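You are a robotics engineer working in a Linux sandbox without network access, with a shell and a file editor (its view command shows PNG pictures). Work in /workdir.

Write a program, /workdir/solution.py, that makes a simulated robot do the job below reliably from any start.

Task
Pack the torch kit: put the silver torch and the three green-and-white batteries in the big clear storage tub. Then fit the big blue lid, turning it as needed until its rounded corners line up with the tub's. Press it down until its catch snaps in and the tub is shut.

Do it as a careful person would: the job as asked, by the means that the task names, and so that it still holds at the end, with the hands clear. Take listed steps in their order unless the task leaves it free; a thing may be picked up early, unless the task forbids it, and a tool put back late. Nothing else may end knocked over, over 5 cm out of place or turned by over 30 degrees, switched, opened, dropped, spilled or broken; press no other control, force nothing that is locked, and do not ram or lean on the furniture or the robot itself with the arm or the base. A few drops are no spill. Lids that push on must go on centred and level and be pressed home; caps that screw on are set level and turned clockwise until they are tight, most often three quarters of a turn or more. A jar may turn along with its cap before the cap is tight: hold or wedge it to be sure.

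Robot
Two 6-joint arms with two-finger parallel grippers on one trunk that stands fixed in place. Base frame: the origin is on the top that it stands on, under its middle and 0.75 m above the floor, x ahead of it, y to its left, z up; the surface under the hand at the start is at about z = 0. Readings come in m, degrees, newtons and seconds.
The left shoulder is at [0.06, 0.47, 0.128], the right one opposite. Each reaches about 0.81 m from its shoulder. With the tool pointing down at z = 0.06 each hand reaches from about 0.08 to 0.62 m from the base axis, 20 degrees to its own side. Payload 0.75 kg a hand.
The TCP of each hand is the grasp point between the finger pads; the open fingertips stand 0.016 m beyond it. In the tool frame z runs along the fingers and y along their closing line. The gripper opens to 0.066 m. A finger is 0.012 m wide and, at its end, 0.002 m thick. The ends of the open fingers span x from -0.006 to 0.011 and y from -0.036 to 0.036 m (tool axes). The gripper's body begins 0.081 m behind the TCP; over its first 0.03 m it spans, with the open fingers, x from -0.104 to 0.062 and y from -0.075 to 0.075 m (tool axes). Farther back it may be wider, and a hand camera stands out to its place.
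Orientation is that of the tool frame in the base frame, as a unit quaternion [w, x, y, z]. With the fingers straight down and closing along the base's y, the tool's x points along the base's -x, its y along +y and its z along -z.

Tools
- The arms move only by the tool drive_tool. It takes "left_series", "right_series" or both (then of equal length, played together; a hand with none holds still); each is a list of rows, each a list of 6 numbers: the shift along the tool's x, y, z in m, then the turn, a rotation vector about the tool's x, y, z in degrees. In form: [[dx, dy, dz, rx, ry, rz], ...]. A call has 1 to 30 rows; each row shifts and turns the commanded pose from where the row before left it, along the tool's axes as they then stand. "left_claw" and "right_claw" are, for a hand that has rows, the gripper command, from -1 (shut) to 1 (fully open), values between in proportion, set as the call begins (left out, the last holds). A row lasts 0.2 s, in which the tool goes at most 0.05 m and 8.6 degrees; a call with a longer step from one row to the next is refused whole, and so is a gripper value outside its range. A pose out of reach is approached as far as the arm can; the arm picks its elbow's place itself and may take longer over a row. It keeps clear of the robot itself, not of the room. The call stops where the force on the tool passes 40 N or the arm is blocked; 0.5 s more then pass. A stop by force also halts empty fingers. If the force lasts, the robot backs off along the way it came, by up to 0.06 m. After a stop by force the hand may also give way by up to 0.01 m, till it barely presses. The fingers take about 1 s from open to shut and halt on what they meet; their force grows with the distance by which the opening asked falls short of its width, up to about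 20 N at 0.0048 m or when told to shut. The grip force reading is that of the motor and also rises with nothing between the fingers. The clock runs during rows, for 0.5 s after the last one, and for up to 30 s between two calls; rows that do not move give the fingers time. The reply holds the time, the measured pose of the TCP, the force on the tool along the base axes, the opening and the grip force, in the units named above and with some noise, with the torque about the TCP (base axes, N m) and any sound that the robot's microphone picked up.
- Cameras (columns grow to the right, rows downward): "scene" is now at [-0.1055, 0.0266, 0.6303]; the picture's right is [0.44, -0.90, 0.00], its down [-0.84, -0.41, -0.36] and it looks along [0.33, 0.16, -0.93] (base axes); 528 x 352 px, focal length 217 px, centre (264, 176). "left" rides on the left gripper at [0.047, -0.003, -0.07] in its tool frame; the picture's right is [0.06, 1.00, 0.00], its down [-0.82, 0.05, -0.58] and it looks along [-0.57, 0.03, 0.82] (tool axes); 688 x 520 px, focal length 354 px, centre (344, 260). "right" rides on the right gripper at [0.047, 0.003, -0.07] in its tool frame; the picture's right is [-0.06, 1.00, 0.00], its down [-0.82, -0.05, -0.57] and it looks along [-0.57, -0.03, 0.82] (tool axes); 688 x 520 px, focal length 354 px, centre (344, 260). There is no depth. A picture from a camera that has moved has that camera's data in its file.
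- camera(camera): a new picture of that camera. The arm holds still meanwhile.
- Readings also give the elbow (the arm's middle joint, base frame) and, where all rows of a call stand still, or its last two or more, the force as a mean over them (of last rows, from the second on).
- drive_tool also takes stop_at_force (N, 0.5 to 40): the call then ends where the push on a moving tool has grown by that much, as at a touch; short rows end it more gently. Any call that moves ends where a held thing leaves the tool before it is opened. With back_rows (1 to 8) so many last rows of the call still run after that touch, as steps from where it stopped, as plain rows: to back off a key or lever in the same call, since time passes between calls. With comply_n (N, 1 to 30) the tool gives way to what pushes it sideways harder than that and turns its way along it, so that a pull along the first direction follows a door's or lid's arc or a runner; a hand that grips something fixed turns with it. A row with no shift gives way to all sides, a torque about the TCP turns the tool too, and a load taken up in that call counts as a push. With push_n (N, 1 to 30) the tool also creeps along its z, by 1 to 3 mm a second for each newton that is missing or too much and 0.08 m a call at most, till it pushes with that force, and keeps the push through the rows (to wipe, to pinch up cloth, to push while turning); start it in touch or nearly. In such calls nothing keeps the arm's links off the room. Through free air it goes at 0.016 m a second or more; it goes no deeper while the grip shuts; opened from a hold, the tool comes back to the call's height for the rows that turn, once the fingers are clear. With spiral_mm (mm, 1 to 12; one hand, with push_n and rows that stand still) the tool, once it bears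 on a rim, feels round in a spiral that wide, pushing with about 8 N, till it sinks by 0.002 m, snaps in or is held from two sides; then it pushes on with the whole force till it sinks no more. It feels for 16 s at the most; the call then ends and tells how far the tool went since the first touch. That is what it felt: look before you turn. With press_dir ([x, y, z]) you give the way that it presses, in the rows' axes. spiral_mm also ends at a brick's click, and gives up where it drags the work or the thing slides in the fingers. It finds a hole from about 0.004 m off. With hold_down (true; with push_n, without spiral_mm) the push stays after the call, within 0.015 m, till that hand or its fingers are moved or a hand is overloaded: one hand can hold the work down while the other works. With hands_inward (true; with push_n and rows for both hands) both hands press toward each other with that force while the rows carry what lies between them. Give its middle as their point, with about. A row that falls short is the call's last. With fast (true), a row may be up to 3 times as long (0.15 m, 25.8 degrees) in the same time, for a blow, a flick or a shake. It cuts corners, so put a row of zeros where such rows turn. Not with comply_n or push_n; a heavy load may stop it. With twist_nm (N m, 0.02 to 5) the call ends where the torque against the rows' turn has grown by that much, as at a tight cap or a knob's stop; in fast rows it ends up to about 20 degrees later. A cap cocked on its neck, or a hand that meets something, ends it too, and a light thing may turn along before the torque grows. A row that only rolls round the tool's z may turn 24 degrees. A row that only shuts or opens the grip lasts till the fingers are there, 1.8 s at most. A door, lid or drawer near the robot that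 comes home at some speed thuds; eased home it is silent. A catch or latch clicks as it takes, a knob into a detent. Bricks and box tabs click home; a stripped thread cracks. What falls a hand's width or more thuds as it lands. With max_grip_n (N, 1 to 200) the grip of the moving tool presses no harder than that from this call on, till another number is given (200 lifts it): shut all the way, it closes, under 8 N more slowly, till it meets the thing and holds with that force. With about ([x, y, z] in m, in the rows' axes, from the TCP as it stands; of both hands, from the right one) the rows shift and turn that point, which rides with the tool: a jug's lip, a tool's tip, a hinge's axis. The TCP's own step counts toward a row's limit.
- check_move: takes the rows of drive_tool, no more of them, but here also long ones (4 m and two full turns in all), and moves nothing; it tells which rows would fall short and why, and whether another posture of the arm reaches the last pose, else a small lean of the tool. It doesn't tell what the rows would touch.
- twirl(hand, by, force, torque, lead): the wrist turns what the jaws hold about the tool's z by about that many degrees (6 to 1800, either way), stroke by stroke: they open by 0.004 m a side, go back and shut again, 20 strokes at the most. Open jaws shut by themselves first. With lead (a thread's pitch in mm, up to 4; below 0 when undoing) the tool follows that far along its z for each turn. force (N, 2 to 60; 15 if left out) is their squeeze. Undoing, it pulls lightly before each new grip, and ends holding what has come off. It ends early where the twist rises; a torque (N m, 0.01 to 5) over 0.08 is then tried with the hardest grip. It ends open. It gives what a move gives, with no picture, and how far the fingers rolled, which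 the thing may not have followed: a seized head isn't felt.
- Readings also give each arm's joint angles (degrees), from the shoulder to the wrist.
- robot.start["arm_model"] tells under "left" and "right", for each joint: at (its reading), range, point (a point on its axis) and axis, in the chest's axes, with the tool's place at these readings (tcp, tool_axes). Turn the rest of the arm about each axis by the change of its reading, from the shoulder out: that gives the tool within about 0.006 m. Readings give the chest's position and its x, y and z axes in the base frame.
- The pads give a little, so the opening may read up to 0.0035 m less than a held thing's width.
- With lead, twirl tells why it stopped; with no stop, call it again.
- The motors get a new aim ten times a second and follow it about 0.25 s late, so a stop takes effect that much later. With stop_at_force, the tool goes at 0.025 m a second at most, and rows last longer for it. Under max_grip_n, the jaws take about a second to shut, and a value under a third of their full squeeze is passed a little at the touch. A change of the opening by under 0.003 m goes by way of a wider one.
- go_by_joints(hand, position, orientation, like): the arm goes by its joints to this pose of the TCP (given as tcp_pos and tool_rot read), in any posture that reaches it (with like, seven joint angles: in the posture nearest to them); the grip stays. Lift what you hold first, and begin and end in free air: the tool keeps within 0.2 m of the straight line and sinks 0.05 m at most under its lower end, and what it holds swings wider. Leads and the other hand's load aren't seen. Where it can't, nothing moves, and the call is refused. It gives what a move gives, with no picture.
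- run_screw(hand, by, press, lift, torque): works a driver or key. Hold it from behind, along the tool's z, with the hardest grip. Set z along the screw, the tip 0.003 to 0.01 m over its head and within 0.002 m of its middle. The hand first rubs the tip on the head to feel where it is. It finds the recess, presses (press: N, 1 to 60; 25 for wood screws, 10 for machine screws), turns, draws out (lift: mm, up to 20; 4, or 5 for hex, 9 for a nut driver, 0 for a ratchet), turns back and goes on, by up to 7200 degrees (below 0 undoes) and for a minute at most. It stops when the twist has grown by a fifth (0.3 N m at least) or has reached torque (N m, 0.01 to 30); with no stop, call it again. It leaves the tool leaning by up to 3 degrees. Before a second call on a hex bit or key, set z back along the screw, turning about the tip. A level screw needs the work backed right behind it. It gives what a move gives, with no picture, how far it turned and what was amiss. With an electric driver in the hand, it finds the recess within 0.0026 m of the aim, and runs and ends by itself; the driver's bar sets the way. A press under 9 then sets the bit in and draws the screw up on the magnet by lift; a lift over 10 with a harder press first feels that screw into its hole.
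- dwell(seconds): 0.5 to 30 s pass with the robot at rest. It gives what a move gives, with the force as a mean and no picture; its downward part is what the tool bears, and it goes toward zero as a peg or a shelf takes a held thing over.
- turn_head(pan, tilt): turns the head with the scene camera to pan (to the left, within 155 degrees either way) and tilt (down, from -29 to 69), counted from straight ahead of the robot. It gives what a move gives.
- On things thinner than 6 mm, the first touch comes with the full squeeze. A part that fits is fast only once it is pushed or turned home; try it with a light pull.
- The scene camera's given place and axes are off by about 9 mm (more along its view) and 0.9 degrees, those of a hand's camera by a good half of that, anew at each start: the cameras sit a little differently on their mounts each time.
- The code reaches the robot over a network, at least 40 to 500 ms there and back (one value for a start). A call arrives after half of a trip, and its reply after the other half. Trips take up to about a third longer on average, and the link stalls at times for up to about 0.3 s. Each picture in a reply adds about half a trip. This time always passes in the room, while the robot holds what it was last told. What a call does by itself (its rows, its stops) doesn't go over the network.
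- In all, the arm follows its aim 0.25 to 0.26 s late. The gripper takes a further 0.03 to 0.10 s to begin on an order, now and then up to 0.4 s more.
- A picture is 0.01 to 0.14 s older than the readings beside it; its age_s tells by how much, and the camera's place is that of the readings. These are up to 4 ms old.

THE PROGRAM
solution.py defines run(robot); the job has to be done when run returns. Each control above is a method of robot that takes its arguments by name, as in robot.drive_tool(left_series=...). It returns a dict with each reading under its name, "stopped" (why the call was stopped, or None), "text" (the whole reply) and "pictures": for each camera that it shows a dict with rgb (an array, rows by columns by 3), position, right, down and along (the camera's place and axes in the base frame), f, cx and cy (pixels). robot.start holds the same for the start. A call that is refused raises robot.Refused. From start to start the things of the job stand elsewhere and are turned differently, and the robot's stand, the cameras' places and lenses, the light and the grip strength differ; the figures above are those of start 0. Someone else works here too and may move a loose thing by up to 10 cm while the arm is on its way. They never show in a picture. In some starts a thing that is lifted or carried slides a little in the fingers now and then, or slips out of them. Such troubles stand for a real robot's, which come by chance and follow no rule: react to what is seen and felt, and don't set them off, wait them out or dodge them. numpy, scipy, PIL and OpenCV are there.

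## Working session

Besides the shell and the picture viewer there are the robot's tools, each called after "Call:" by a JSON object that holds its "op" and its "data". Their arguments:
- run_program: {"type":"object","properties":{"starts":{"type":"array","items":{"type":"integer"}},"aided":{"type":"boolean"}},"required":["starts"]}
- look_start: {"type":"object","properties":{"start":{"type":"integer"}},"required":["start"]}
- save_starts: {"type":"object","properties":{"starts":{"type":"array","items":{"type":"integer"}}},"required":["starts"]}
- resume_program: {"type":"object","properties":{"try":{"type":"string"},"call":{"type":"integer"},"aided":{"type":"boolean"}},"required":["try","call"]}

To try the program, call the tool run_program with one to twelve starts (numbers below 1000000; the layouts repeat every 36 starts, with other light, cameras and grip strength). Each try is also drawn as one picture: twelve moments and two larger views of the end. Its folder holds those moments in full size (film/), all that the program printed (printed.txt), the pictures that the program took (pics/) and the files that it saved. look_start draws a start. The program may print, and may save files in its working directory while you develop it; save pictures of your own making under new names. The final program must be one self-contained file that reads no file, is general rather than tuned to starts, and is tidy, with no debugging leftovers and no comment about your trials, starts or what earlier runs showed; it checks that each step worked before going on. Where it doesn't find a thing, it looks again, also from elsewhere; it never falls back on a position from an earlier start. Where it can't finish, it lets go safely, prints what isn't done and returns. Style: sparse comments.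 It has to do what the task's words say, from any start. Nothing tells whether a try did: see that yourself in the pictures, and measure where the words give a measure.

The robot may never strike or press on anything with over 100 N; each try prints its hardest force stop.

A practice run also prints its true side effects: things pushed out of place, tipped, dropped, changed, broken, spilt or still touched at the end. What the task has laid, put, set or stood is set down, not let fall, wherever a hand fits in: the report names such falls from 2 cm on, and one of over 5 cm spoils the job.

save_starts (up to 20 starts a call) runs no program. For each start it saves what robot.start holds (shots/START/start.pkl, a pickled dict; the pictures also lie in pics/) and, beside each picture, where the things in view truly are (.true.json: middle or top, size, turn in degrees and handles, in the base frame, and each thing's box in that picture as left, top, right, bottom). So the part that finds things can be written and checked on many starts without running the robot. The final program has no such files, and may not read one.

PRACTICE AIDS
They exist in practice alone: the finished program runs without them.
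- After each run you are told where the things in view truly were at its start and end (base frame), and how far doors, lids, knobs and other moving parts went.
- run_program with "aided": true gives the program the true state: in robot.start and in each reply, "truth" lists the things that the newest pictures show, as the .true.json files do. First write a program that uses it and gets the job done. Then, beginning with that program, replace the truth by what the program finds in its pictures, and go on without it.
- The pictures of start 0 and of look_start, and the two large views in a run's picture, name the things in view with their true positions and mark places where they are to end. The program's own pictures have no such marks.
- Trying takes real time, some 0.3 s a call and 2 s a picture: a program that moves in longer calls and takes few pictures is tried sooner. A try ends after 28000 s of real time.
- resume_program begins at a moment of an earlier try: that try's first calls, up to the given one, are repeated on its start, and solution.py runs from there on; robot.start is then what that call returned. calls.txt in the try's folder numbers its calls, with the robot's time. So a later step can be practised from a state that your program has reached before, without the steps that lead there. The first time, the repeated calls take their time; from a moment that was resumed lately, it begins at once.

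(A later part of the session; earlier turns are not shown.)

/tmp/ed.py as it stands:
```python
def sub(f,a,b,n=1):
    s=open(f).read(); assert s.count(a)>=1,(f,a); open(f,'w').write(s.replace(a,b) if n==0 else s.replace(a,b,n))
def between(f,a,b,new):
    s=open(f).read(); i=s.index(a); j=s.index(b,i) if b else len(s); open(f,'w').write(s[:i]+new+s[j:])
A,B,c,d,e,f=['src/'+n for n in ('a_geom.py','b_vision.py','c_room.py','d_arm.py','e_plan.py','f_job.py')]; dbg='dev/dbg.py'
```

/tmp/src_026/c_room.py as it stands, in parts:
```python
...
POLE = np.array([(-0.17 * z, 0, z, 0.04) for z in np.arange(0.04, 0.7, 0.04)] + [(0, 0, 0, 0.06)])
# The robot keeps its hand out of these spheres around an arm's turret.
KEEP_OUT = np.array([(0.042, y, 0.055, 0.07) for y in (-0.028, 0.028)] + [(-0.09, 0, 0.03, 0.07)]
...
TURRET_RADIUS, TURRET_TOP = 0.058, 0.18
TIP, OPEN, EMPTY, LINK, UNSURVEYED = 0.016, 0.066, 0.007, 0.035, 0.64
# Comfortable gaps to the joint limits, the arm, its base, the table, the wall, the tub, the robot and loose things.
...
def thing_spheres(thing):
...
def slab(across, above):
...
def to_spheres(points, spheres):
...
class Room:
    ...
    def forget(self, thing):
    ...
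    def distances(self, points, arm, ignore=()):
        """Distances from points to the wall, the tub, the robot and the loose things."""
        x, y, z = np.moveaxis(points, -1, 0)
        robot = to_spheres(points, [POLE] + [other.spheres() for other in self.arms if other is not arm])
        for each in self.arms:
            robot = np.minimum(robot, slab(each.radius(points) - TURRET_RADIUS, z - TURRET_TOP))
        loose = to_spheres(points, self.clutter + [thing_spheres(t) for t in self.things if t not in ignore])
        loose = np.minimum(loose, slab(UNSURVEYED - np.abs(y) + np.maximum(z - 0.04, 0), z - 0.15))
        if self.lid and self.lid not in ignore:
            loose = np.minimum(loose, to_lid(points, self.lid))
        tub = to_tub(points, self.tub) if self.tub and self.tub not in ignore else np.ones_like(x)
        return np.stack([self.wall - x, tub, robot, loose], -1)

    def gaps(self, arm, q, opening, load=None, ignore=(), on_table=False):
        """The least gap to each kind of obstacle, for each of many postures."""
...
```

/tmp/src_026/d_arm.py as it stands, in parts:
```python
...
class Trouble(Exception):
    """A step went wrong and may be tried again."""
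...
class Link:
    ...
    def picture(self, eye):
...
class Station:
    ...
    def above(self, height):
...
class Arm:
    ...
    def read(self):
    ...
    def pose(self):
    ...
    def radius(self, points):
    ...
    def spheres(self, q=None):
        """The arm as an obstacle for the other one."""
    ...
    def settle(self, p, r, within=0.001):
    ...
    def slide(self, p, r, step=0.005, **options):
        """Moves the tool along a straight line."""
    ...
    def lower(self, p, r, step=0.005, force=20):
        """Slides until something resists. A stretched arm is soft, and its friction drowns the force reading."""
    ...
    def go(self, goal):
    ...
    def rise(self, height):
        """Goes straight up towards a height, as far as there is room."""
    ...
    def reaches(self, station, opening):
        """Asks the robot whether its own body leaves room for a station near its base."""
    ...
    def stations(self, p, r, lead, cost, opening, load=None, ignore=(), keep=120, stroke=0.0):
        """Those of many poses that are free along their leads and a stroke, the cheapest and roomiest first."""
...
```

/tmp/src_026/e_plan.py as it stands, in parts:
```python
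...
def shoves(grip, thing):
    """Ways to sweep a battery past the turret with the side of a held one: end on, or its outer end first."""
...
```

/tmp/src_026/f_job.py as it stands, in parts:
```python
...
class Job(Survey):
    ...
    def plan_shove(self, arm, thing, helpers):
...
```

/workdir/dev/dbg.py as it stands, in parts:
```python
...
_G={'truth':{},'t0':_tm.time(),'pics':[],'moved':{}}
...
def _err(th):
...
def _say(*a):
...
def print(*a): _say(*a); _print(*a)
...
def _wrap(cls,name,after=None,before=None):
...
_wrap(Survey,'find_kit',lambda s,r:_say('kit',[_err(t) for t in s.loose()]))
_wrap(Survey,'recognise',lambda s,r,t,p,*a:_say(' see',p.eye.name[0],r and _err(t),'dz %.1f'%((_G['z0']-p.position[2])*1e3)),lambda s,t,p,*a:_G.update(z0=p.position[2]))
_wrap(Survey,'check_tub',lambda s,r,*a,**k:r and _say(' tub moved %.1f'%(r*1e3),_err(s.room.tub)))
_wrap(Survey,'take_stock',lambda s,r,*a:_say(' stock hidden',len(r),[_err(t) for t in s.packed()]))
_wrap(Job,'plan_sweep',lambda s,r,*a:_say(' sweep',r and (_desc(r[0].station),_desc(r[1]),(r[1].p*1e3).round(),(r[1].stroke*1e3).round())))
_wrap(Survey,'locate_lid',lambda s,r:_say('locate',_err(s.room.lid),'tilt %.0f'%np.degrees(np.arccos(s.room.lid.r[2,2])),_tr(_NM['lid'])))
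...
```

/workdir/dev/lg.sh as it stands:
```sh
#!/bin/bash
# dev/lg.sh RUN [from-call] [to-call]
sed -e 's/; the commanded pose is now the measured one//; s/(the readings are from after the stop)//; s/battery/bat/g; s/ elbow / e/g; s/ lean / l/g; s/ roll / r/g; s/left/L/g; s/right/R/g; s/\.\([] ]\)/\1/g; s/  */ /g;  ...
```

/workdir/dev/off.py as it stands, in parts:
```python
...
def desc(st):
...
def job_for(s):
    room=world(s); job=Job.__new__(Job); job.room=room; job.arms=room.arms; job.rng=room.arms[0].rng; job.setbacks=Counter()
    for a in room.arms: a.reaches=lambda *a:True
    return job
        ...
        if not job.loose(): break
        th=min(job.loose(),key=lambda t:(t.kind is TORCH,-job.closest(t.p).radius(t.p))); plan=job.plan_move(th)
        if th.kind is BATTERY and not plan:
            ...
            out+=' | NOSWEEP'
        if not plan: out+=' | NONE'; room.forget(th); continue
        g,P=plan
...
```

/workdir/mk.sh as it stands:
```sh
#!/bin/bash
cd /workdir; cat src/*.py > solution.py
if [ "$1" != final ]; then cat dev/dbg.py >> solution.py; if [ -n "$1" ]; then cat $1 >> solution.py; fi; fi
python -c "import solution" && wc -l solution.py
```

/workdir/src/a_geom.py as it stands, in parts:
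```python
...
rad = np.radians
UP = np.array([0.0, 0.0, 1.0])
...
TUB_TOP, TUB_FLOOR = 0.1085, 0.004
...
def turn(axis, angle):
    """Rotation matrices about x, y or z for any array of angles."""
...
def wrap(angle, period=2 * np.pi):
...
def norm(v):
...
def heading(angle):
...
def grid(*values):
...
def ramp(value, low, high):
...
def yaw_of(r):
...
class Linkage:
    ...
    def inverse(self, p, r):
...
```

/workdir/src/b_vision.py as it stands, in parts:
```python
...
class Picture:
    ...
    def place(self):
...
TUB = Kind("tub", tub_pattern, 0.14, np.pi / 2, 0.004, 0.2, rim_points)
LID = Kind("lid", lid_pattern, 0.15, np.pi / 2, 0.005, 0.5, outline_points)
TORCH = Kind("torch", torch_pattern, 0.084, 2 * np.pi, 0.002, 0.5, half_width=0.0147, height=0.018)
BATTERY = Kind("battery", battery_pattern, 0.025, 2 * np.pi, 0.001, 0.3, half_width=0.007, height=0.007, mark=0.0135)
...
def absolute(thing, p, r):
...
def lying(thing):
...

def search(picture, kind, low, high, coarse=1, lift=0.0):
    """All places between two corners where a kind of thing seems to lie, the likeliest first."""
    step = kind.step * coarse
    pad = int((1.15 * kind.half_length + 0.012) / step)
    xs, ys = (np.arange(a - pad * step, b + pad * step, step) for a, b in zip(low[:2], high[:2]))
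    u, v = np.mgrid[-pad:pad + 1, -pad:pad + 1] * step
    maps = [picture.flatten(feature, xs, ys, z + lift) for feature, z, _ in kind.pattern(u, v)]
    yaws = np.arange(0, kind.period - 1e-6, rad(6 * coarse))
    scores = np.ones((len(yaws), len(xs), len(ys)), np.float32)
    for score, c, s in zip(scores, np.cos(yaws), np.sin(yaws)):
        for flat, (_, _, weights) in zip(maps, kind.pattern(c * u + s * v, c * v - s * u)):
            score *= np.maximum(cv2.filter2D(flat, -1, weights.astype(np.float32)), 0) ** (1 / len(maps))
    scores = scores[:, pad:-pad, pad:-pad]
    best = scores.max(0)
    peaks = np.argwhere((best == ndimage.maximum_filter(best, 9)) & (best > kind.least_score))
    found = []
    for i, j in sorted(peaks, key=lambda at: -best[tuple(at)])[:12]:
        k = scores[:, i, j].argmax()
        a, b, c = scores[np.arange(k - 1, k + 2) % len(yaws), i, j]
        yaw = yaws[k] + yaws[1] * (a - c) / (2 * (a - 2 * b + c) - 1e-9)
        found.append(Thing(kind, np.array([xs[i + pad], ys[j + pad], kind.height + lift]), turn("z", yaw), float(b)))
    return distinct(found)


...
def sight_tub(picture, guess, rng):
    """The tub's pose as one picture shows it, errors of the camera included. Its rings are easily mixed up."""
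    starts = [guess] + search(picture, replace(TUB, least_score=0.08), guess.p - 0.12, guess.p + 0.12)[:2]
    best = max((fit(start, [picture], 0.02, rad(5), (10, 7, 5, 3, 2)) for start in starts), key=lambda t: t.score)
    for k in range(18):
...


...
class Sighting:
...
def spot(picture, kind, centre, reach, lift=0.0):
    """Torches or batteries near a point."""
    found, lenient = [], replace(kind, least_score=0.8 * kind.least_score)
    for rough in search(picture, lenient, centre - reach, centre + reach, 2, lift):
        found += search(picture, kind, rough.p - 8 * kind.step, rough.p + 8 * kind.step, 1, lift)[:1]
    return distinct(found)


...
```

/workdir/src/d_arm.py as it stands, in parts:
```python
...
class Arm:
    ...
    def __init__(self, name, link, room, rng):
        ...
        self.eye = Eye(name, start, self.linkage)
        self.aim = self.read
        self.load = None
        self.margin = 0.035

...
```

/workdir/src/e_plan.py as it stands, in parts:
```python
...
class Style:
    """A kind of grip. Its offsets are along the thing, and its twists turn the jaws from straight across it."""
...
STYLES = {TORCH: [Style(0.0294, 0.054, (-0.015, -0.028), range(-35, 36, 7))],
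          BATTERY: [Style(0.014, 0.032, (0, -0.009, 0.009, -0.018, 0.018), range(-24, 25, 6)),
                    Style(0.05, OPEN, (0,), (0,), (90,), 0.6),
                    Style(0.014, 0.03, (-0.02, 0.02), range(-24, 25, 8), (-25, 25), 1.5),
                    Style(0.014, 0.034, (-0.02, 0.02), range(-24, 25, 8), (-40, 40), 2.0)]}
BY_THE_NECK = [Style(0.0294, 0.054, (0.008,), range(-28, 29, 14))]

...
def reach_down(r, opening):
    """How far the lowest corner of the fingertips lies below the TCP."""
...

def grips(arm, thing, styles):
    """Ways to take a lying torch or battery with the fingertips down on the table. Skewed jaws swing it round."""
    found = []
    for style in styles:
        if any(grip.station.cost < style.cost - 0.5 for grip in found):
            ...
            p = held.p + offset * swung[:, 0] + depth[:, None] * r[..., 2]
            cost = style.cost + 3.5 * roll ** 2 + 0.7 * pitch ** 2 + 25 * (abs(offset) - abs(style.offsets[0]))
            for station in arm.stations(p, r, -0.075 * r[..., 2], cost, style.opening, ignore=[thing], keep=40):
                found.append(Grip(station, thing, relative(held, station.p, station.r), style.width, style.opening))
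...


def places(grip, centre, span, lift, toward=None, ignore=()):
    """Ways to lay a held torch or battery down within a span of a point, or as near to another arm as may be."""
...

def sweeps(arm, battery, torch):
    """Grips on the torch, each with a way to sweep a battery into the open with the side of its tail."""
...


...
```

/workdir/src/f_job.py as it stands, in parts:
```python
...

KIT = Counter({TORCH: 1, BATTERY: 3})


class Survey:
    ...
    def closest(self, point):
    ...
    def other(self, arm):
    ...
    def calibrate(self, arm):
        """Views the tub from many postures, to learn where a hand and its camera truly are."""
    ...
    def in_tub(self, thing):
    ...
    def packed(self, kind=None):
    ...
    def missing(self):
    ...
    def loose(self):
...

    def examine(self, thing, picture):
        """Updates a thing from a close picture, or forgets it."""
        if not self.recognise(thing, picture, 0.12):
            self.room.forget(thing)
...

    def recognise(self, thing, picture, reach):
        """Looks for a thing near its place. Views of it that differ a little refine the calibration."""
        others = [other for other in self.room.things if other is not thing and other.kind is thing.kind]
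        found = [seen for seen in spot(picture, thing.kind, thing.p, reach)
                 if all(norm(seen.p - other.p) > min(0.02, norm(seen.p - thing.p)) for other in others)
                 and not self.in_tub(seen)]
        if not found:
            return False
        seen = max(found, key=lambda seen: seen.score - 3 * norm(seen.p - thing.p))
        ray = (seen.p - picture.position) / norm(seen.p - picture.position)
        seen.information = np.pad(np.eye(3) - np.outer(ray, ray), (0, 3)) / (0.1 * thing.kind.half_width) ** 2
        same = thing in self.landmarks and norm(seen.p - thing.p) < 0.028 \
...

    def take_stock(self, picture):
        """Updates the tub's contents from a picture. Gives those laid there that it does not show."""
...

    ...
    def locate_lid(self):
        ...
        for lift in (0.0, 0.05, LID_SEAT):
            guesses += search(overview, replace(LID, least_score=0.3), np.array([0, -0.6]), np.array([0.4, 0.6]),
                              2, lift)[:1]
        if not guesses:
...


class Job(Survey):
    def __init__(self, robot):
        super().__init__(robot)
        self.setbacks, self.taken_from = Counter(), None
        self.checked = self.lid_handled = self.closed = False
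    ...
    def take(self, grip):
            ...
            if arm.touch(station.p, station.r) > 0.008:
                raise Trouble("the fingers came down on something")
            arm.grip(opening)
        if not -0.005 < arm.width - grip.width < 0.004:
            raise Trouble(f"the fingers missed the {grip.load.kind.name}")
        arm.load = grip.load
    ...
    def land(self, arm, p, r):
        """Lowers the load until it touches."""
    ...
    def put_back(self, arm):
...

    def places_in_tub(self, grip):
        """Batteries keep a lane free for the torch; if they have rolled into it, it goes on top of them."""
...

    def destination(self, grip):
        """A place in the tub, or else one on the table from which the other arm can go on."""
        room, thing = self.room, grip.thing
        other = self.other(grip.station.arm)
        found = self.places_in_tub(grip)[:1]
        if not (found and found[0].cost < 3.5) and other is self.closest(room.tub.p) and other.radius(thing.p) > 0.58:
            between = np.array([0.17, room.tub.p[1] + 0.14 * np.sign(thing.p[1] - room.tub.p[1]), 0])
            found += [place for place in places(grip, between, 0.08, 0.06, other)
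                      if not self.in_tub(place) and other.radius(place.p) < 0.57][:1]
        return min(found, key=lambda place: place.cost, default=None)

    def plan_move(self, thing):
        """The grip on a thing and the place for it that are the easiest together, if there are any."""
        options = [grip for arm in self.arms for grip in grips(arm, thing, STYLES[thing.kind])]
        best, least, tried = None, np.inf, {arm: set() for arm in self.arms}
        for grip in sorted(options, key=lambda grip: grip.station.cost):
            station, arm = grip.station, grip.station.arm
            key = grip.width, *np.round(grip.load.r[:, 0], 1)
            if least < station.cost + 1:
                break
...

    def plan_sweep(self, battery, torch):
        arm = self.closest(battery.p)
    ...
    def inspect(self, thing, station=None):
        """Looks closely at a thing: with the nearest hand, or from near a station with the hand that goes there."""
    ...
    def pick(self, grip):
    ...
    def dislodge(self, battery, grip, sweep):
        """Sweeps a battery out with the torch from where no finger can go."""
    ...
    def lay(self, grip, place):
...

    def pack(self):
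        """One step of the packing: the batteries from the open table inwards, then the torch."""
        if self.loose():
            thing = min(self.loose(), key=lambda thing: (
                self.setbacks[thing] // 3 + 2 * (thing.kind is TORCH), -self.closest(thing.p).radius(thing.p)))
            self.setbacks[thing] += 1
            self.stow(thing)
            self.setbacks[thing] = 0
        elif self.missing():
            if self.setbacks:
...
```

```bash
cd /workdir && ls runs | grep '^02[3-6]'; awk '/^def shoves/,/^def pinches/' /tmp/src_026/e_plan.py; grep -n "def plan_shove" -A42 /tmp/src_026/f_job.py | cut -d- -f2- | head -90
```

```text
023_start13
023_start2
023_start7
024_start13
025_start13
026_start1
026_start13
026_start2
026_start25
026_start33
026_start35
026_start4
026_start5
def shoves(grip, thing):
    """Ways to sweep a battery past the turret with the side of a held one: end on, or its outer end first."""
    arm, load, axis = grip.station.arm, grip.load, thing.r[:, 0]
    angle, overlap, spin = grid(yaw_of(thing.r) + rad(np.arange(0, 360, 15)), [0.013, 0.008], rad([0, -18, 18]))
    ahead, away = heading(angle), (thing.p - arm.linkage.shoulder) * [1, 1, 0]
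    passed, aside = ahead @ away, np.cross(ahead, away)[:, 2]
    inward = angle - np.sign(aside) * np.pi / 2
    free_end = yaw_of(grip.thing.r) + np.pi * ((grip.thing.p - grip.station.p) @ grip.thing.r[:, 0] < 0)
    r = turn("z", inward) @ turn("x", spin) @ turn("z", -free_end) @ grip.station.r
    run_up = 0.026 + 0.018 * np.abs(ahead @ axis)
    p = thing.p - run_up[:, None] * ahead + (overlap - load.kind.half_length)[:, None] * heading(inward) - r @ load.p
    p[:, 2] = reach_down(r, grip.width + 0.007)
    length = np.sqrt(np.maximum(0.125 ** 2 - aside ** 2, 0)) - passed
    stroke = (np.maximum(length, 0.03) + run_up - 0.025)[:, None] * ahead
    lead = 0.05 * UP - 0.025 * heading(inward)
    cost = 15 * length + 150 * (overlap.max() - overlap) + 6 * spin ** 2
    apt = (passed > -0.3 * norm(away)) & ((ahead @ axis) * (heading(inward) @ axis) > -0.01)
    return arm.stations(p[apt], r[apt], lead[apt], cost[apt], grip.width, load, [thing, grip.thing], 6, stroke[apt])


def pinches(arm, lid):
319:    def plan_shove(self, arm, thing, helpers):
        options = [(grip, shove) for helper in helpers for grip in grips(arm, helper, BY_ONE_END)
                   for shove in shoves(grip, thing)]
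        for grip, shove in sorted(options, key=lambda pair: pair[0].station.cost + pair[1].cost)[:20]:
            if arm.reaches(shove, grip.width) and arm.reaches(grip.station, grip.width):
                return grip, shove
        raise Trouble("no way to push the battery out")

    def inspect(self, thing):
        arm = self.use(self.closest(thing.p))
        arm.grip(OPEN, 1)
        distances = (0.28, 0.36) if thing.kind is TORCH else (0.17, 0.28)
        self.examine(thing, arm.view(thing.p, distances, (0, 40), [thing]))

    def pick(self, grip):
        arm, thing = self.use(grip.station.arm), grip.thing
        arm.grip(grip.opening, 3)
        arm.go(grip.station.entry)
        picture = arm.look()
        if agreement(picture, thing) < 0.3 if thing.kind is TORCH else self.examine(thing, picture) > 0.009:
            raise Trouble(f"the {thing.kind.name} has moved")
        self.take(grip.following(thing))

    def dislodge(self, thing, helpers):
        """Pushes a battery out with another one from where the robot lets no finger go."""
        arm, was = self.closest(thing.p), thing.p
        helper = self.plan_shove(arm, thing, helpers)[0].thing
        self.inspect(helper)
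        grip, shove = self.plan_shove(arm, thing, [helper])
        self.pick(grip)
        arm.go(shove.entry)
        if self.examine(thing, arm.look()) > 0.012:
            raise Trouble("the battery has moved")
        p = shove.p + thing.p - was
        arm.lower(p + 0.3 * shove.lead, shove.r)
        self.land(arm, p, shove.r)
        p[2] = arm.pose[0][2] + 0.001
        arm.settle(p, shove.r, 0.002)
        arm.slide(p + shove.stroke, shove.r, 0.003)
        thing.p = thing.p + shove.stroke
        arm.slide(p + 0.9 * shove.stroke + shove.lead, shove.r)
        self.put_back(arm)
```

```bash
cd /workdir && W=150 dev/lg.sh 027_start1/ 57 2>/dev/null | head -0; cat runs/027_start1/log.txt | awk -F'#' '$2+0>100' | grep -v 'laid\|STOP' | cut -c1-170 | head -24; ls runs/026_start1/; grep -v 'laid\|STOP' runs/026_start1/printed.txt | awk -F'#' '$2+0>60' | cut -c1-170 | head -30
```

```text
[ 283 #107]  took w 0.0489 from-plan [-1.2  1.1 -0.8] battery at [197. 383.  58.] err [-3.3  1.8 -0.4] yaw -0.8 sc 0.83
[ 317 #121]  see l battery at [ 44. 392.   7.] err [-3.  3.  0.] yaw -0.4 sc 0.74 dz 0.0
[ 324 #124]  see l torch at [236. 256.  18.] err [5. 0. 0.] yaw 1.3 sc 0.72 dz 0.0
[ 329 #126]  sweep ('left elbow 115 c0.6 lean 15 roll 14', 'left elbow 134 c7.5 lean 7 roll 0', array([-30., 337.,  21.]), array([120., -50.,   0.]))
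[ 336 #129]  agreement 0.22
[ 336 #129] Setback: the torch is not under the hand
[ 336 #129] recover
[ 346 #135]  see l battery at [ 43. 390.   7.] err [-4.  1.  0.] yaw 2.8 sc 0.62 dz 0.0
[ 352 #138]  see l torch at [184. 278.  18.] err [4. 2. 0.] yaw -1.5 sc 0.55 dz 0.0
[ 358 #140]  sweep ('left elbow 125 c0.3 lean 15 roll 14', 'left elbow 134 c8.1 lean 7 roll 0', array([-28., 331.,  21.]), array([123., -43.,   0.]))
[ 362 #143]  agreement 0.56
[ 381 #154]  took w 0.0279 from-plan [-0.  -0.1  0.7] torch at [194. 288.  68.] err [ 2.5 -0.2  0.6] yaw -0.5 sc 0.55
[ 389 #155] drive trouble stopped in row 22 (left hand): the force on the tool passed its limit at 40 N (the readings are from after the stop); the commanded pose is now 
[ 389 #155] Setback: stopped in row 22 (left hand): the force on the tool passed its limit at 40 N (the readings are from after the stop); the commanded pose is now the m
[ 389 #155] recover
[ 414 #167]  see l battery at [ 44. 389.   7.] err [-3.  0.  0.] yaw 4.1 sc 0.61 dz 0.0
[ 420 #170]  see l torch at [188. 277.  18.] err [2.5 0.  0. ] yaw -0.2 sc 0.72 dz 0.0
[ 426 #172]  sweep ('left elbow 129 c1.0 lean 28 roll 28', 'left elbow 133 c7.3 lean 6 roll 0', array([-26., 328.,  25.]), array([124., -40.,   0.]))
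[ 430 #175]  agreement 0.35
[ 450 #186]  took w 0.0288 from-plan [-0.2  0.2  0.4] torch at [200. 302.  67.] err [ 1.  -0.3  0.3] yaw 0.5 sc 0.72
[ 455 #187] drive trouble stopped in row 22 (left hand): the force on the tool passed its limit at 40 N (the readings are from after the stop); the commanded pose is now 
[ 455 #187] Setback: stopped in row 22 (left hand): the force on the tool passed its limit at 40 N (the readings are from after the stop); the commanded pose is now the m
[ 455 #187] recover
[ 484 #200]  see l battery at [ 44. 390.   7.] err [-3.  1.  0.] yaw 1.2 sc 0.63 dz 0.0
calls.txt
ckpt.pkl
dbg.pkl
film
film.png
pics
printed.txt
solution.py
[226.4  471 #72]  took w 0.0276 from-plan [-0.9  1.1  1.9] torch at [233. 267.  68.] err [ 4.7 -2.1  1.2] yaw -1.8 sc 0.79
[266.3  540 #88]  examine shift 9.1 battery at [ 41. 393.   7.] err [-6.  4.  0.] yaw 0.6 sc 0.73
[270.7  549 #95] recover
[278.4  561 #100]  examine shift 1.5 battery at [ 42. 392.   7.] err [-5.  3.  0.] yaw 0.9 sc 0.69
[283.1  570 #107] recover
[289.5  581 #111]  examine shift 1.5 battery at [ 42. 391.   7.] err [-5.  2.  0.] yaw 2.2 sc 0.66
[294.4  594 #118] recover
[301.8  609 #123]  examine shift 5.6 battery at [182. 396.   7.] err [-2.  3.  0.] yaw -0.8 sc 0.85
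[307.8  620 #125]  grip left elbow 119 c1.0 lean 31 roll 24 w 0.014 place left elbow 83 c0.3 lean 21 roll 4 [226.9  29.9  25.9]
[316.1  631 #128]  examine shift 2.4 battery at [180. 395.   7.] err [-4.  2.  0.] yaw -1.2 sc 0.86
[336.6  653 #139]  took w 0.0127 from-plan [-2.2  0.3 -0.4] battery at [209. 399.  58.] err [-5.3  1.3 -0.3] yaw -0.3 sc 0.85
[393.4  730 #156]  examine shift 10.0 battery at [305. 473.   7.] err [-4.  5.  0.] yaw -0.3 sc 0.79
[393.4  734 #156]  grip left elbow 125 c0.2 lean 6 roll 6 w 0.014 place left elbow 83 c0.6 lean 6 roll 6 [157.1 100.   21.2]
[402.5  742 #159]  examine shift 5.1 battery at [308. 469.   7.] err [-1.  1.  0.] yaw 0.0 sc 0.71
[423.2  760 #171]  took w 0.0127 from-plan [-0.7  0.3  1.2] battery at [304. 464.  58.] err [-2.9  0.   0.7] yaw -0.2 sc 0.79
[459.7  817 #186]  examine shift 2.9 battery at [ 43. 393.   7.] err [-4.  4.  0.] yaw 0.3 sc 0.72
[459.7  818 #186] recover
[466.6  827 #191]  examine shift 1.6 battery at [ 44. 392.   7.] err [-3.  3.  0.] yaw -0.1 sc 0.71
[466.6  827 #191] recover
[472.7  837 #195]  examine shift 0.1 battery at [ 44. 392.   7.] err [-3.  3.  0.] yaw 0.2 sc 0.73
[472.7  838 #195] recover
[478.7  847 #199]  examine shift 1.1 battery at [ 44. 393.   7.] err [-3.  4.  0.] yaw 0.4 sc 0.74
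[478.7  847 #199] recover
[485.9  859 #204]  examine shift 1.0 battery at [ 44. 392.   7.] err [-3.  3.  0.] yaw 0.4 sc 0.73
[485.9  859 #204] end
```

```bash
cd /workdir && cp -r src /tmp/src_027 && cat > /tmp/e1.py <<'E'
exec(open('/tmp/ed.py').read())
# search takes its threshold as an argument, so that kinds keep their identity
sub(B,'def search(picture, kind, low, high, coarse=1, lift=0.0):','def search(picture, kind, low, high, coarse=1, lift=0.0, strict=1.0):')
sub(B,'(best > kind.least_score))','(best > strict * kind.least_score))')
sub(B,'search(picture, replace(TUB, least_score=0.08), guess.p - 0.12, guess.p + 0.12)[:2]','search(picture, TUB, guess.p - 0.12, guess.p + 0.12, strict=0.4)[:2]')
sub(B,'''    found, lenient = [], replace(kind, least_score=0.8 * kind.least_score)
    for rough in search(picture, lenient, centre - reach, centre + reach, 2, lift):''','''    found = []
    for rough in search(picture, kind, centre - reach, centre + reach, 2, lift, 0.8):''')
sub(f,'''            guesses += search(overview, replace(LID, least_score=0.3), np.array([0, -0.6]), np.array([0.4, 0.6]),
                              2, lift)[:1]''','''            guesses += search(overview, LID, np.array([0, -0.6]), np.array([0.4, 0.6]), 2, lift, 0.6)[:1]''')
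# the base
between(c,'# The robot keeps its hand out','TIP, OPEN','''# An arm's base, and the wider spheres that the robot keeps its hand out of.
BASE = np.array([(0.042, y, 0.055, 0.058) for y in (-0.028, 0.028)] + [(-0.09, 0, 0.03, 0.058)]
                + [(-0.021, y, 0.057, 0.06) for y in (-0.041, 0.041)] + [(0, 0, 0.125, 0.058)])
KEEP_OUT = BASE[:-1] + [0, 0, 0, 0.014]
''')
sub(c,'''        x, y, z = np.moveaxis(points, -1, 0)
        robot = to_spheres(points, [POLE] + [other.spheres() for other in self.arms if other is not arm])
        for each in self.arms:
            robot = np.minimum(robot, slab(each.radius(points) - TURRET_RADIUS, z - TURRET_TOP))
''','''        x, y, z = np.moveaxis(points, -1, 0)
        robot = to_spheres(points, [POLE] + [each.base for each in self.arms]
                           + [other.spheres() for other in self.arms if other is not arm])
''')
sub(d,'''        self.aim = self.read
        self.load = None
''','''        self.base = BASE + [*self.linkage.shoulder[:2], 0, 0]
        self.aim = self.read
        self.load = None
''')
sub(e,'''                    Style(0.014, 0.03, (-0.02, 0.02), range(-24, 25, 8), (-25, 25), 1.5),
                    Style(0.014, 0.034, (-0.02, 0.02), range(-24, 25, 8), (-40, 40), 2.0)]}
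BY_THE_NECK = [Style(0.0294, 0.054, (0.008,), range(-28, 29, 14))]''','''                    Style(0.014, 0.032, (-0.013, 0.013, -0.018, 0.018), range(-24, 25, 8), (-25, 25), 1.5),
                    Style(0.014, 0.036, (-0.013, 0.013, -0.018, 0.018), range(-24, 25, 8), (-40, 40), 2.0)]}
BY_ONE_END = [Style(0.014, 0.032, (-0.015, 0.015), (0,))]''')
sub(e,'''            cost = style.cost + 3.5 * roll ** 2 + 0.7 * pitch ** 2 + 25 * (abs(offset) - abs(style.offsets[0]))
''','''            cost = style.cost + 3.5 * roll ** 2 + 0.7 * pitch ** 2 + 60 * (abs(offset) - abs(style.offsets[0]))
            cost += grazing(r)
''')
sub(e,'''def grips(arm''','''def grazing(r):
    """How flatly the hand's camera looks along the table, from 0 to 1."""
    return ramp(r[..., 2, 0], -0.3, -0.7)


def grips(arm''')
between(e,'def sweeps(','def pinches','''def shoves(grip, battery):
    """Ways to push a battery away from the base with the side of a held one: end on, or hooked behind one end."""
    arm, load = grip.station.arm, grip.load
    end, side, skew, veer, overlap, spin, length = grid(
        [-1, 1], [-1, 1], rad([20, 35, 50, 90]), rad([0, 14]), [0.016, 0.012, 0.008], rad([0, -18, 18]),
        np.arange(0.045, 0.12, 0.02))
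    sense, outward = end * side, yaw_of(battery.r) + np.pi * (end < 0)
    pointing = outward + sense * (np.pi - skew)
    square, ahead = heading(pointing + sense * np.pi / 2), heading(pointing + sense * (np.pi / 2 + veer))
    reach = overlap + BATTERY.half_width * np.where(skew < rad(80), np.sin(skew), -1)
    run_up = 0.015 + BATTERY.half_width * np.cos(skew)
    middle = (battery.p + BATTERY.half_length * (heading(outward) - heading(pointing))
              + reach[:, None] * heading(pointing) - run_up[:, None] * square)
    free_end = yaw_of(grip.thing.r) + np.pi * (load.p @ load.r[:, 0] < 0)
    r = turn("z", pointing) @ turn("x", spin) @ turn("z", -free_end) @ grip.station.r
    p = middle - r @ load.p
    p[:, 2] = reach_down(r, grip.width + 0.007)
    pushed = thing_spheres(battery)[:, :3] + np.linspace(0, (length - 0.008)[:, None] * ahead, 7)[:, :, None]
    to_base = to_spheres(pushed, [arm.base])
    to_rest = arm.room.distances(pushed[-1], arm, [battery, grip.thing]).min((1, 2))
    cost = (8 * length + 150 * (overlap.max() - overlap) + 6 * spin ** 2 + 2 * veer + grazing(r)
            + 5 * ramp(to_base[-1, :, 2], 0.055, 0.025) ** 2 + 4 * ramp(to_rest, 0.03, 0.005) ** 2)
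    apt = to_base.min((0, 2)) > min(to_base[0].min() - 0.001, 0.012)
    lead, stroke = 0.05 * UP - 0.04 * heading(pointing), length[:, None] * ahead
    return arm.stations(p[apt], r[apt], lead[apt], cost[apt], grip.width, load, [battery, grip.thing], 25, stroke[apt])


''')
between(f,'    def places_in_tub','    def plan_move','''    def destination(self, grip):
        """A place in the tub, or else one on the open table from which the thing is easier to take on."""
        room, arm, thing = self.room, grip.station.arm, grip.thing
        floor, span = room.tub.p + TUB_FLOOR * UP, 0.014 if thing.kind is TORCH else 0.066
        found = places(grip, floor, span, 0.135)[:1]
        if not found and thing.kind is TORCH:
            found = places(grip, floor, span, 0.135, ignore=self.packed())[:1]
        heir = self.closest(room.tub.p)
        if not (found and found[0].cost < 3.5):
            side = np.sign(thing.p[1] - room.tub.p[1])
            if heir is not arm and heir.radius(thing.p) > 0.58:
                found += [place for place in places(grip, room.tub.p * [0, 1, 0] + [0.17, 0.14 * side, 0], 0.08, 0.06, heir)
                          if not self.in_tub(place) and heir.radius(place.p) < 0.57][:1]
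            elif arm.radius(thing.p) < 0.15:
                found += [place for place in places(grip, np.array([0.2, 0.3 * side, 0]), 0.1, 0.06, arm)
                          if not self.in_tub(place) and arm.radius(place.p) > 0.18][:1]
        return min(found, key=lambda place: place.cost, default=None)

''')
between(f,'    def plan_sweep','    def inspect','''    def plan_shove(self, battery, helper):
        """A grip on one end of another battery and a shove with it, if there are any."""
        arm = self.closest(battery.p)
        holds = {}
        for grip in sorted(grips(arm, helper, BY_ONE_END), key=lambda grip: grip.station.cost):
            holds.setdefault(tuple(np.round(grip.load.p, 3)), grip)
        options = [(grip, shove) for grip in holds.values() if grip.load.p[2] > 0.006
                   for shove in shoves(grip, battery)[:3]]
        for grip, shove in sorted(options, key=lambda pair: pair[0].station.cost + pair[1].cost)[:12]:
            if arm.reaches(shove, grip.width) and arm.reaches(grip.station, grip.opening):
                return grip, shove
        return None

''')
E
python /tmp/e1.py && cat > dev/off2.py <<'E'
exec(open('dev/off.py').read().split("if __name__")[0])
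for s in map(int,sys.argv[1:]):
    job=job_for(s); room=job.room; L=job.arms[0]; room.forget([t for t in room.things if t.kind is TORCH][0])
    bats=sorted(room.things,key=lambda t:L.radius(t.p))
    for th in bats[:2]:
        if L.radius(th.p)<0.125:
            t0=time.time(); G=sorted(grips(L,th,STYLES[BATTERY]),key=lambda g:g.station.cost); out='%2d %s'%(s,(th.p[:2]*1e3).round())
            if G:
                g=G[0]; gp=room.gaps(L,L.linkage.inverse(g.station.p,g.station.r)[None],g.opening,None,[th],True)[0]
                out+=' grip %s op%d off%d gr%.1f %s'%(desc(g.station),g.opening*1e3,abs(g.load.p@g.load.r[:,0])*1e3,grazing(g.station.r),(gp*1e3).round().clip(-99,99))
            print(out); w=job.plan_shove(th,bats[-1])
            if w:
                g,S=w; u=S.stroke/norm(S.stroke); t=absolute(g.load,S.p,S.r)
                gp=room.gaps(L,L.linkage.inverse(S.p+np.linspace(0,S.stroke,7),S.r),g.width,g.load,[th,g.thing],True).min(0)
                print('      shove',desc(g.station),'>',desc(S),'skew%d go%d gr%.1f'%(np.degrees(np.arccos(min(1,abs(t.r[:,0]@th.r[:,0])))),np.degrees(np.arccos(min(1,abs(u@th.r[:,0])))),grazing(S.r)),((th.p+S.stroke-.008*u)[:2]*1e3).round(),(gp*1e3).round().clip(-99,99),'%.0fs'%(time.time()-t0))
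E
python dev/off2.py 0 1 4 5 11 13 18 24 25 30 35 | sed 's/\.\([] ]\)/\1/g; s/  */ /g'
```

```text
 0 [156 462] grip l c5.2 e118 l38 r16 op36 off26 gr0.0 [99 38 5 36 75 99 19 10]
 shove l c1.9 e128 l21 r 0 > l c6.4 e123 l27 r18 skew20 go70 gr0.0 [191 553] [99 38 12 62 58 99 5 4] 3s
 1 [ 47 389]
 shove l c0.8 e138 l27 r 0 > l c6.6 e123 l32 r18 skew90 go14 gr0.4 [-43 353] [44 31 11 58 99 53 4 52] 5s
 4 [ -1 387] grip l c5.8 e115 l47 r24 op36 off30 gr0.0 [99 38 5 16 99 66 19 49]
 shove l c1.0 e96 l35 r 0 > l c3.6 e117 l35 r 0 skew35 go68 gr0.0 [-98 379] [99 38 22 37 99 70 9 99] 3s
 5 [160 449]
 shove l c0.5 e119 l21 r 0 > l c7.1 e126 l27 r18 skew90 go13 gr0.1 [121 360] [45 30 14 64 91 66 13 26] 3s
 5 [ 96 374] grip l c3.7 e118 l41 r24 op36 off28 gr0.0 [99 38 13 34 99 35 27 25]
 shove l c0.5 e119 l21 r 0 > l c2.3 e123 l27 r18 skew35 go54 gr0.1 [193 381] [99 33 21 64 99 60 14 47] 4s
11 [140 388] grip l c8.4 e119 l53 r24 op36 off32 gr1.0 [99 24 4 25 99 38 18 99]
13 [153 427]
 shove l c0.2 e121 l14 r 0 > l c4.0 e127 l14 r 0 skew90 go13 gr0.0 [141 351] [99 38 10 88 84 99 14 10] 4s
18 [160 411] grip l c1.7 e117 l35 r 6 op32 off25 gr0.0 [99 38 13 38 69 99 27 32]
 shove l c0.4 e112 l14 r 0 > l c1.6 e124 l22 r17 skew20 go69 gr0.0 [120 345] [99 35 16 68 99 38 23 28] 4s
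24 [159 415] grip l c1.6 e117 l35 r 6 op32 off25 gr0.0 [99 38 15 38 76 99 29 27]
 shove l c0.3 e133 l14 r 0 > l c2.0 e120 l22 r18 skew19 go84 gr0.0 [125 346] [99 35 23 68 96 99 27 14] 4s
25 [147 410] grip l c5.2 e116 l44 r16 op36 off28 gr0.0 [99 38 5 18 74 99 19 13]
 shove l c0.4 e140 l21 r 0 > l c3.1 e125 l21 r 0 skew20 go70 gr0.1 [156 354] [24 32 16 71 99 99 10 20] 4s
30 [106 358] grip l c2.2 e127 l21 r 0 op66 off0 gr0.0 [99 38 7 73 99 33 21 78]
 shove l c0.2 e121 l14 r 0 > l c1.1 e125 l14 r 0 skew90 go0 gr0.0 [179 382] [99 38 22 88 99 15 26 68] 9s
35 [ 81 384] grip l c5.7 e116 l47 r24 op32 off30 gr0.0 [99 38 6 16 99 62 20 17]
35 [154 421] grip l c6.0 e115 l42 r 8 op36 off27 gr0.0 [99 38 3 18 71 99 17 24]
 shove l c0.5 e138 l21 r 0 > l c3.2 e124 l27 r18 skew50 go53 gr0.1 [155 344] [99 33 14 64 99 99 10 28] 5s
```

```bash
cd /workdir && cat > /tmp/e2.py <<'E'
exec(open('/tmp/ed.py').read())
sub(e,'''6 * spin ** 2 + 2 * veer + grazing(r)
            + 5 * ramp(to_base[-1, :, 2], 0.055, 0.025) ** 2''','''6 * spin ** 2 + 2 * np.abs(veer - np.sin(2 * skew) / 3)
            + 5 * ramp(to_base[-1, :, 2], 0.05, 0.022) ** 2''')
between(f,'    def plan_shove','    def inspect','''    def plan_shove(self, battery, helpers):
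        """A grip on one end of another battery and a shove with it, if there are any."""
        arm, holds = self.closest(battery.p), {}
        for helper in helpers:
            for grip in sorted(grips(arm, helper, BY_ONE_END), key=lambda grip: grip.station.cost):
                holds.setdefault((*np.round(np.abs(grip.load.p), 3), grip.load.p[0] > 0), grip)
        options = [(grip, shove) for grip in holds.values() if grip.load.p[2] > 0.006
                   for shove in shoves(grip, battery)[:3]]
        for grip, shove in sorted(options, key=lambda pair: pair[0].station.cost + pair[1].cost)[:12]:
            if arm.reaches(shove, grip.width) and arm.reaches(grip.station, grip.opening):
                return grip, shove
        return None

''')
between(f,'    def dislodge','    def lay','''    def dislodge(self, battery, grip, shove):
        """Pushes a battery out with another one from where the robot lets no finger go."""
        self.inspect(grip.thing)
        self.inspect(battery, shove)
        plan = self.plan_shove(battery, [grip.thing])
        if not plan:
            raise Trouble("no way to push the battery out")
        (grip, shove), arm = plan, shove.arm
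        self.pick(grip)
        arm.go(shove.entry)
        arm.lower(*shove.above(0.02))
        arm.settle(*shove.above(0.015), 0.003)
        self.land(arm, shove.p, shove.r)
        p = np.array([*shove.p[:2], arm.pose[0][2] + 0.001])
        arm.settle(p, shove.r, 0.002)
        battery.p = battery.p + 0.6 * shove.stroke
        arm.slide(p + shove.stroke, shove.r, 0.003)
        arm.slide(p + shove.stroke + 0.7 * shove.lead, shove.r)
        self.put_back(arm)

    def stow(self, thing):
        self.landmarks.clear()
        arm = self.inspect(thing)
        plan, cramped = self.plan_move(thing), arm.radius(thing.p) < CRAMPED
        if thing.kind is BATTERY and cramped and (
                not plan or plan[0].station.cost > (np.inf, 3.2, 1.5)[self.tries[thing] % 3]):
            way_out = self.plan_shove(thing, [t for t in self.loose() if t.kind is BATTERY and t is not thing])
            if way_out:
                self.dislodge(thing, *way_out)
                return
        if plan and (cramped or plan[0].station.arm is not arm):
            self.inspect(thing, plan[0].station)
            plan = self.plan_move(thing)
        if not plan:
            raise Trouble(f"no way to move the {thing.kind.name}")
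        self.pick(plan[0])
        plan[1].arm.rise(0.16)
        self.lay(*plan)

''')
between(f,'    def pack(self)','        elif self.missing()','''    def pack(self):
        """One step of the packing. The battery that lies most in the open is kept till last, to push others with."""
        order = sorted(self.loose(), key=lambda thing: (thing.kind is BATTERY, self.closest(thing.p).radius(thing.p)))
        if order:
            thing = min(order, key=lambda thing: self.tries[thing] // 3 + 2 * (thing is order[-1]))
            self.tries[thing] += 1
            self.stow(thing)
''')
sub(f,'self.setbacks','self.tries',0)
sub(f,'arm.radius(thing.p) < 0.15:','arm.radius(thing.p) < CRAMPED:')
sub(f,'KIT = Counter({TORCH: 1, BATTERY: 3})','KIT = Counter({TORCH: 1, BATTERY: 3})\nCRAMPED = 0.14')
sub(f,'''                raise Trouble("the fingers came down on something")
''','''                raise Trouble("the fingers came down on something")
            if grip.load.kind is BATTERY and norm((arm.pose[0] - station.p)[:2]) > 0.007:
                raise Trouble("the fingers did not get to the battery")
''')
between(f,'        ray = (seen.p - picture.position)','    def take_stock','''        same = thing in self.landmarks and norm(seen.p - thing.p) < 0.028 \\
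            and abs(wrap(yaw_of(seen.r) - yaw_of(thing.r), np.pi)) < rad(12)
        if not same:
            self.landmarks[thing] = lying(seen)
        # A flat view tells little about the distance.
        ray = (seen.p - picture.position) / norm(seen.p - picture.position)
        across = np.cross(ray, UP) / norm(ray[:2])
        upward, trust = np.cross(across, ray), ramp(-ray[2], 0.5, 0.8)
        seen.information = np.pad(np.outer(across, across) + trust ** 2 * np.outer(upward, upward),
                                  (0, 3)) / (0.1 * thing.kind.half_width) ** 2
        self.sightings.append(Sighting(picture, seen, self.landmarks[thing]))
        if same:
            calibrate(self.sightings)
        seen, away = self.sightings[-1].seen, np.cross(UP, across)
        ray = seen.p - picture.position
        hit = picture.position + ray * (thing.kind.height - picture.position[2]) / ray[2]
        thing.p = hit + (1 - trust) * ((self.landmarks[thing].p - hit) @ away) * away
        thing.r, thing.score = turn("z", yaw_of(seen.r)), seen.score

''')
between(f,'    def examine','        others = [other','''    def examine(self, thing, picture):
        """Updates a thing from a close picture, or forgets it. Views that differ a little refine the calibration."""
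''')
sub(f,'spot(picture, thing.kind, thing.p, reach)','spot(picture, thing.kind, thing.p, 0.12)')
sub(f,'''        if not found:
            return False
        seen = max(found''','''        if not found:
            self.room.forget(thing)
            self.rejected.append(thing)
            raise Trouble(f"no {thing.kind.name} where one was expected")
        seen = max(found''')
sub(f,'distances = (0.28, 0.36) if thing.kind is TORCH else (0.17, 0.28)','distances = (0.28, 0.36) if thing.kind is TORCH else (0.14, 0.24) if station else (0.17, 0.28)')
sub(dbg,"""_wrap(Survey,'recognise',lambda s,r,t,p,*a:_say(' see',p.eye.name[0],r and _err(t),'dz %.1f'%((_G['z0']-p.position[2])*1e3))""","""_wrap(Survey,'examine',lambda s,r,t,p,*a:_say(' see',p.eye.name[0],_err(t),'el %d'%np.degrees(np.arcsin((p.position-t.p)[2]/norm(p.position-t.p))))""")
sub(dbg,"'plan_sweep',lambda s,r,*a:_say(' sweep'","'plan_shove',lambda s,r,*a:_say(' shove'")
sub('dev/off.py','job.setbacks','job.tries')
sub('dev/off2.py','job.plan_shove(th,bats[-1])','job.plan_shove(th,[b for b in bats if b is not th])')
between('dev/off.py',"        th=min(job.loose()","        if not plan: out+=' | NONE'","""        th=min(job.loose(),key=lambda t:(t.kind is BATTERY,job.closest(t.p).radius(t.p))); plan=job.plan_move(th)
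        if th.kind is BATTERY and job.closest(th.p).radius(th.p)<CRAMPED and (not plan or plan[0].station.cost>3.2):
            w=job.plan_shove(th,[t for t in job.loose() if t.kind is BATTERY and t is not th])
            if w:
                g,S=w; u=S.stroke/norm(S.stroke); out+=' | SHOVE(%s) %.1f'%(plan and '%.1f'%plan[0].station.cost,S.cost)
                th.p=th.p+S.stroke-0.008*u; out+=' %s'%((th.p[:2]*1e3).round()); continue
            out+=' | NOSHOVE'
""")
E
python /tmp/e2.py && (python dev/off.py 0 1 4 5 11 13 > /tmp/o1 & python dev/off.py 18 24 25 30 35 8 48 > /tmp/o2; wait; cat /tmp/o1 /tmp/o2) | sed 's/\.\([] ]\)/\1/g; s/  */ /g'
```

```text
 0 | l c0.2 e131 l 7 r 0 > c0.6 e67 l 7 r 1 | SHOVE(6.4) 6.8 [191 553] | l c0.4 e127 l14 r 0 > c0.4 e66 l14 r 0 | l c1.9 e125 l22 r18 > c0.5 e66 l14 r 5 | l c0.4 e120 l11 r12 > c0.9 e81 l15 r15 | LID r c0.2 e122 l35 r 8 > c1.1 e88 l35 r 8 43s
 1 | l c0.4 e125 l14 r14 > c0.5 e78 l 1 r 1 | SHOVE(None) 6.2 [-24 360] | l c1.4 e121 l24 r12 > c0.8 e82 l13 r 4 | l c1.1 e123 l21 r 0E > c1.1 e80 l 1 r 0 | l c0.2 e130 l14 r 0 > c1.6 e71 l14 r 4 | LID r c0.2 e122 l35 r 8 > c0.5 e62 l35 r 8 17s
 4 | l c0.2 e124 l 7 r 0 > c0.5 e74 l 7 r 2 | SHOVE(7.4) 3.1 [-78 380] | l c1.0 e118 l27 r18 > c0.7 e75 l23 r11 | l c0.6 e108 l18 r12 > c0.6 e65 l10 r 4 | l c0.7 e130 l18 r18 > c1.0 e61 l18 r18 | LID r c0.6 e126 l35 r 8 > c0.3 e76 l35 r 8 15s
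 5 | l c0.2 e119 l 7 r 0 > c0.6 e69 l 7 r 2 | SHOVE(None) 6.3 [121 360] | NOSHOVE | l c8.0 e123 l36 r24 > c1.2 e80 l21 r 0 | l c2.4 e122 l30 r12 > c1.9 e62 l13 r 2 | l c0.3 e129 l 9 r 6 > c0.8 e69 l 8 r 5 | LID r c0.9 e106 l29 r 8 > c1.1 e82 l29 r 8 18s
11 | l c0.4 e138 l15 r14 > c0.4 e86 l 7 r 0 | SHOVE(8.4) 2.0 [104 344] | l c1.9 e125 l24 r12 > c0.7 e93 l21 r 0 | l c0.1 e124 l 7 r 0 > c0.6 e86 l10 r 7 | l c2.1 e121 l26 r16 > c1.7 e84 l21 r 0 | LID r c0.2 e146 l35 r 8 > c0.7 e73 l35 r 8 26s
13 | l c0.7 e130 l22 r21 > c0.5 e59 l 7 r 0 | SHOVE(None) 2.8 [141 351] | l c0.7 e119 l27 r18 > c0.6 e64 l21 r 2 | l c0.3 e127 l 9 r 6 > c0.8 e67 l 7 r 0 | l c0.2 e119 l 7 r 0 > c1.5 e61 l19 r13 | LID r c0.4 e126 l35 r 8 > c0.3 e76 l35 r 8 20s
18 | l c1.7 e138 l25 r21 > c0.6 e69 l14 r 4 | l c2.5 e122 l30 r12 > c0.9 e85 l22 r 6 | l c0.3 e132 l 7 r 0 > c0.8 e76 l11 r 9 | l c0.2 e138 l14 r 0 > c1.5 e61 l20 r15 | LID r c0.3 e141 l35 r 8 > c0.7 e72 l35 r 8 20s
24 | l c0.2 e113 l 7 r 0 > c0.5 e63 l 7 r 2 | l c1.6 e117 l35 r 6 > c2.9 e63 l11 r 1 | l c0.1 e128 l 0 r 0 > c0.8 e67 l10 r10 | l c0.3 e124 l 9 r 6 > c0.7 e60 l15 r13 | LID r c0.3 e149 l35 r 8 > c0.7 e85 l35 r 8 13s
25 | l c0.2 e118 l 7 r 0 > c0.5 e77 l 7 r 3 | SHOVE(5.2) 1.9 [140 353] | l c0.8 e122 l27 r 0 > c1.3 e66 l 9 r 0 | l c1.2 e124 l21 r 0E > c0.4 e67 l12 r 0 | l c0.2 e126 l 7 r 0 > c1.3 e78 l15 r14 | LID r c0.3 e143 l35 r 8 > c0.6 e79 l35 r 8 27s
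30 | l c0.4 e122 l14 r 0 > c0.5 e71 l14 r 1 | l c2.2 e127 l21 r 0E > c0.4 e65 l11 r 0 | l c0.2 e126 l15 r 6 > c0.7 e63 l10 r 4 | l c0.2 e113 l 7 r 0 > c1.5 e61 l15 r14 | LID r c0.3 e111 l35 r 8 > c1.1 e82 l35 r 8 10s
35 | l c0.3 e109 l 9 r 7 > c0.5 e64 l 7 r 1 | NOSHOVE | l c6.7 e118 l41 r24 > c1.8 e70 l24 r 2 | SHOVE(6.0) 2.7 [155 364] | l c0.9 e123 l21 r 0E > c0.5 e60 l14 r 0 | l c0.3 e131 l14 r 0 > c1.3 e60 l14 r 0 | LID r c0.2 e122 l35 r 8 > c0.3 e73 l35 r 8 22s
 8 | l c0.3 e121 l 7 r 0 > c0.6 e60 l 7 r 2 | l c1.1 e120 l27 r 0E > c0.4 e62 l12 r 0 | l c0.2 e123 l14 r 0 > c0.5 e62 l14 r 4 | l c0.8 e128 l32 r18 > c3.3 e63 l15 r 7 | LID r c0.9 e115 l29 r 8 > c0.9 e93 l29 r 8 12s
12 | l c0.3 e126 l 7 r 0 > c0.5 e76 l 7 r 2 | l c1.7 e119 l38 r18 > c1.6 e74 l20 r 6 | l c0.3 e126 l15 r 6 > c0.4 e66 l16 r 8 | l c0.2 e133 l 7 r 0 > c2.2 e72 l10 r 8 | LID r c0.9 e109 l29 r 8 > c1.1 e86 l29 r 8 13s
```

```bash
cd /workdir && ./mk.sh && python -c "import ast;ast.parse(open('solution.py').read())" && python -m pyflakes solution.py 2>/dev/null | head
```

```text
1863 solution.py
```

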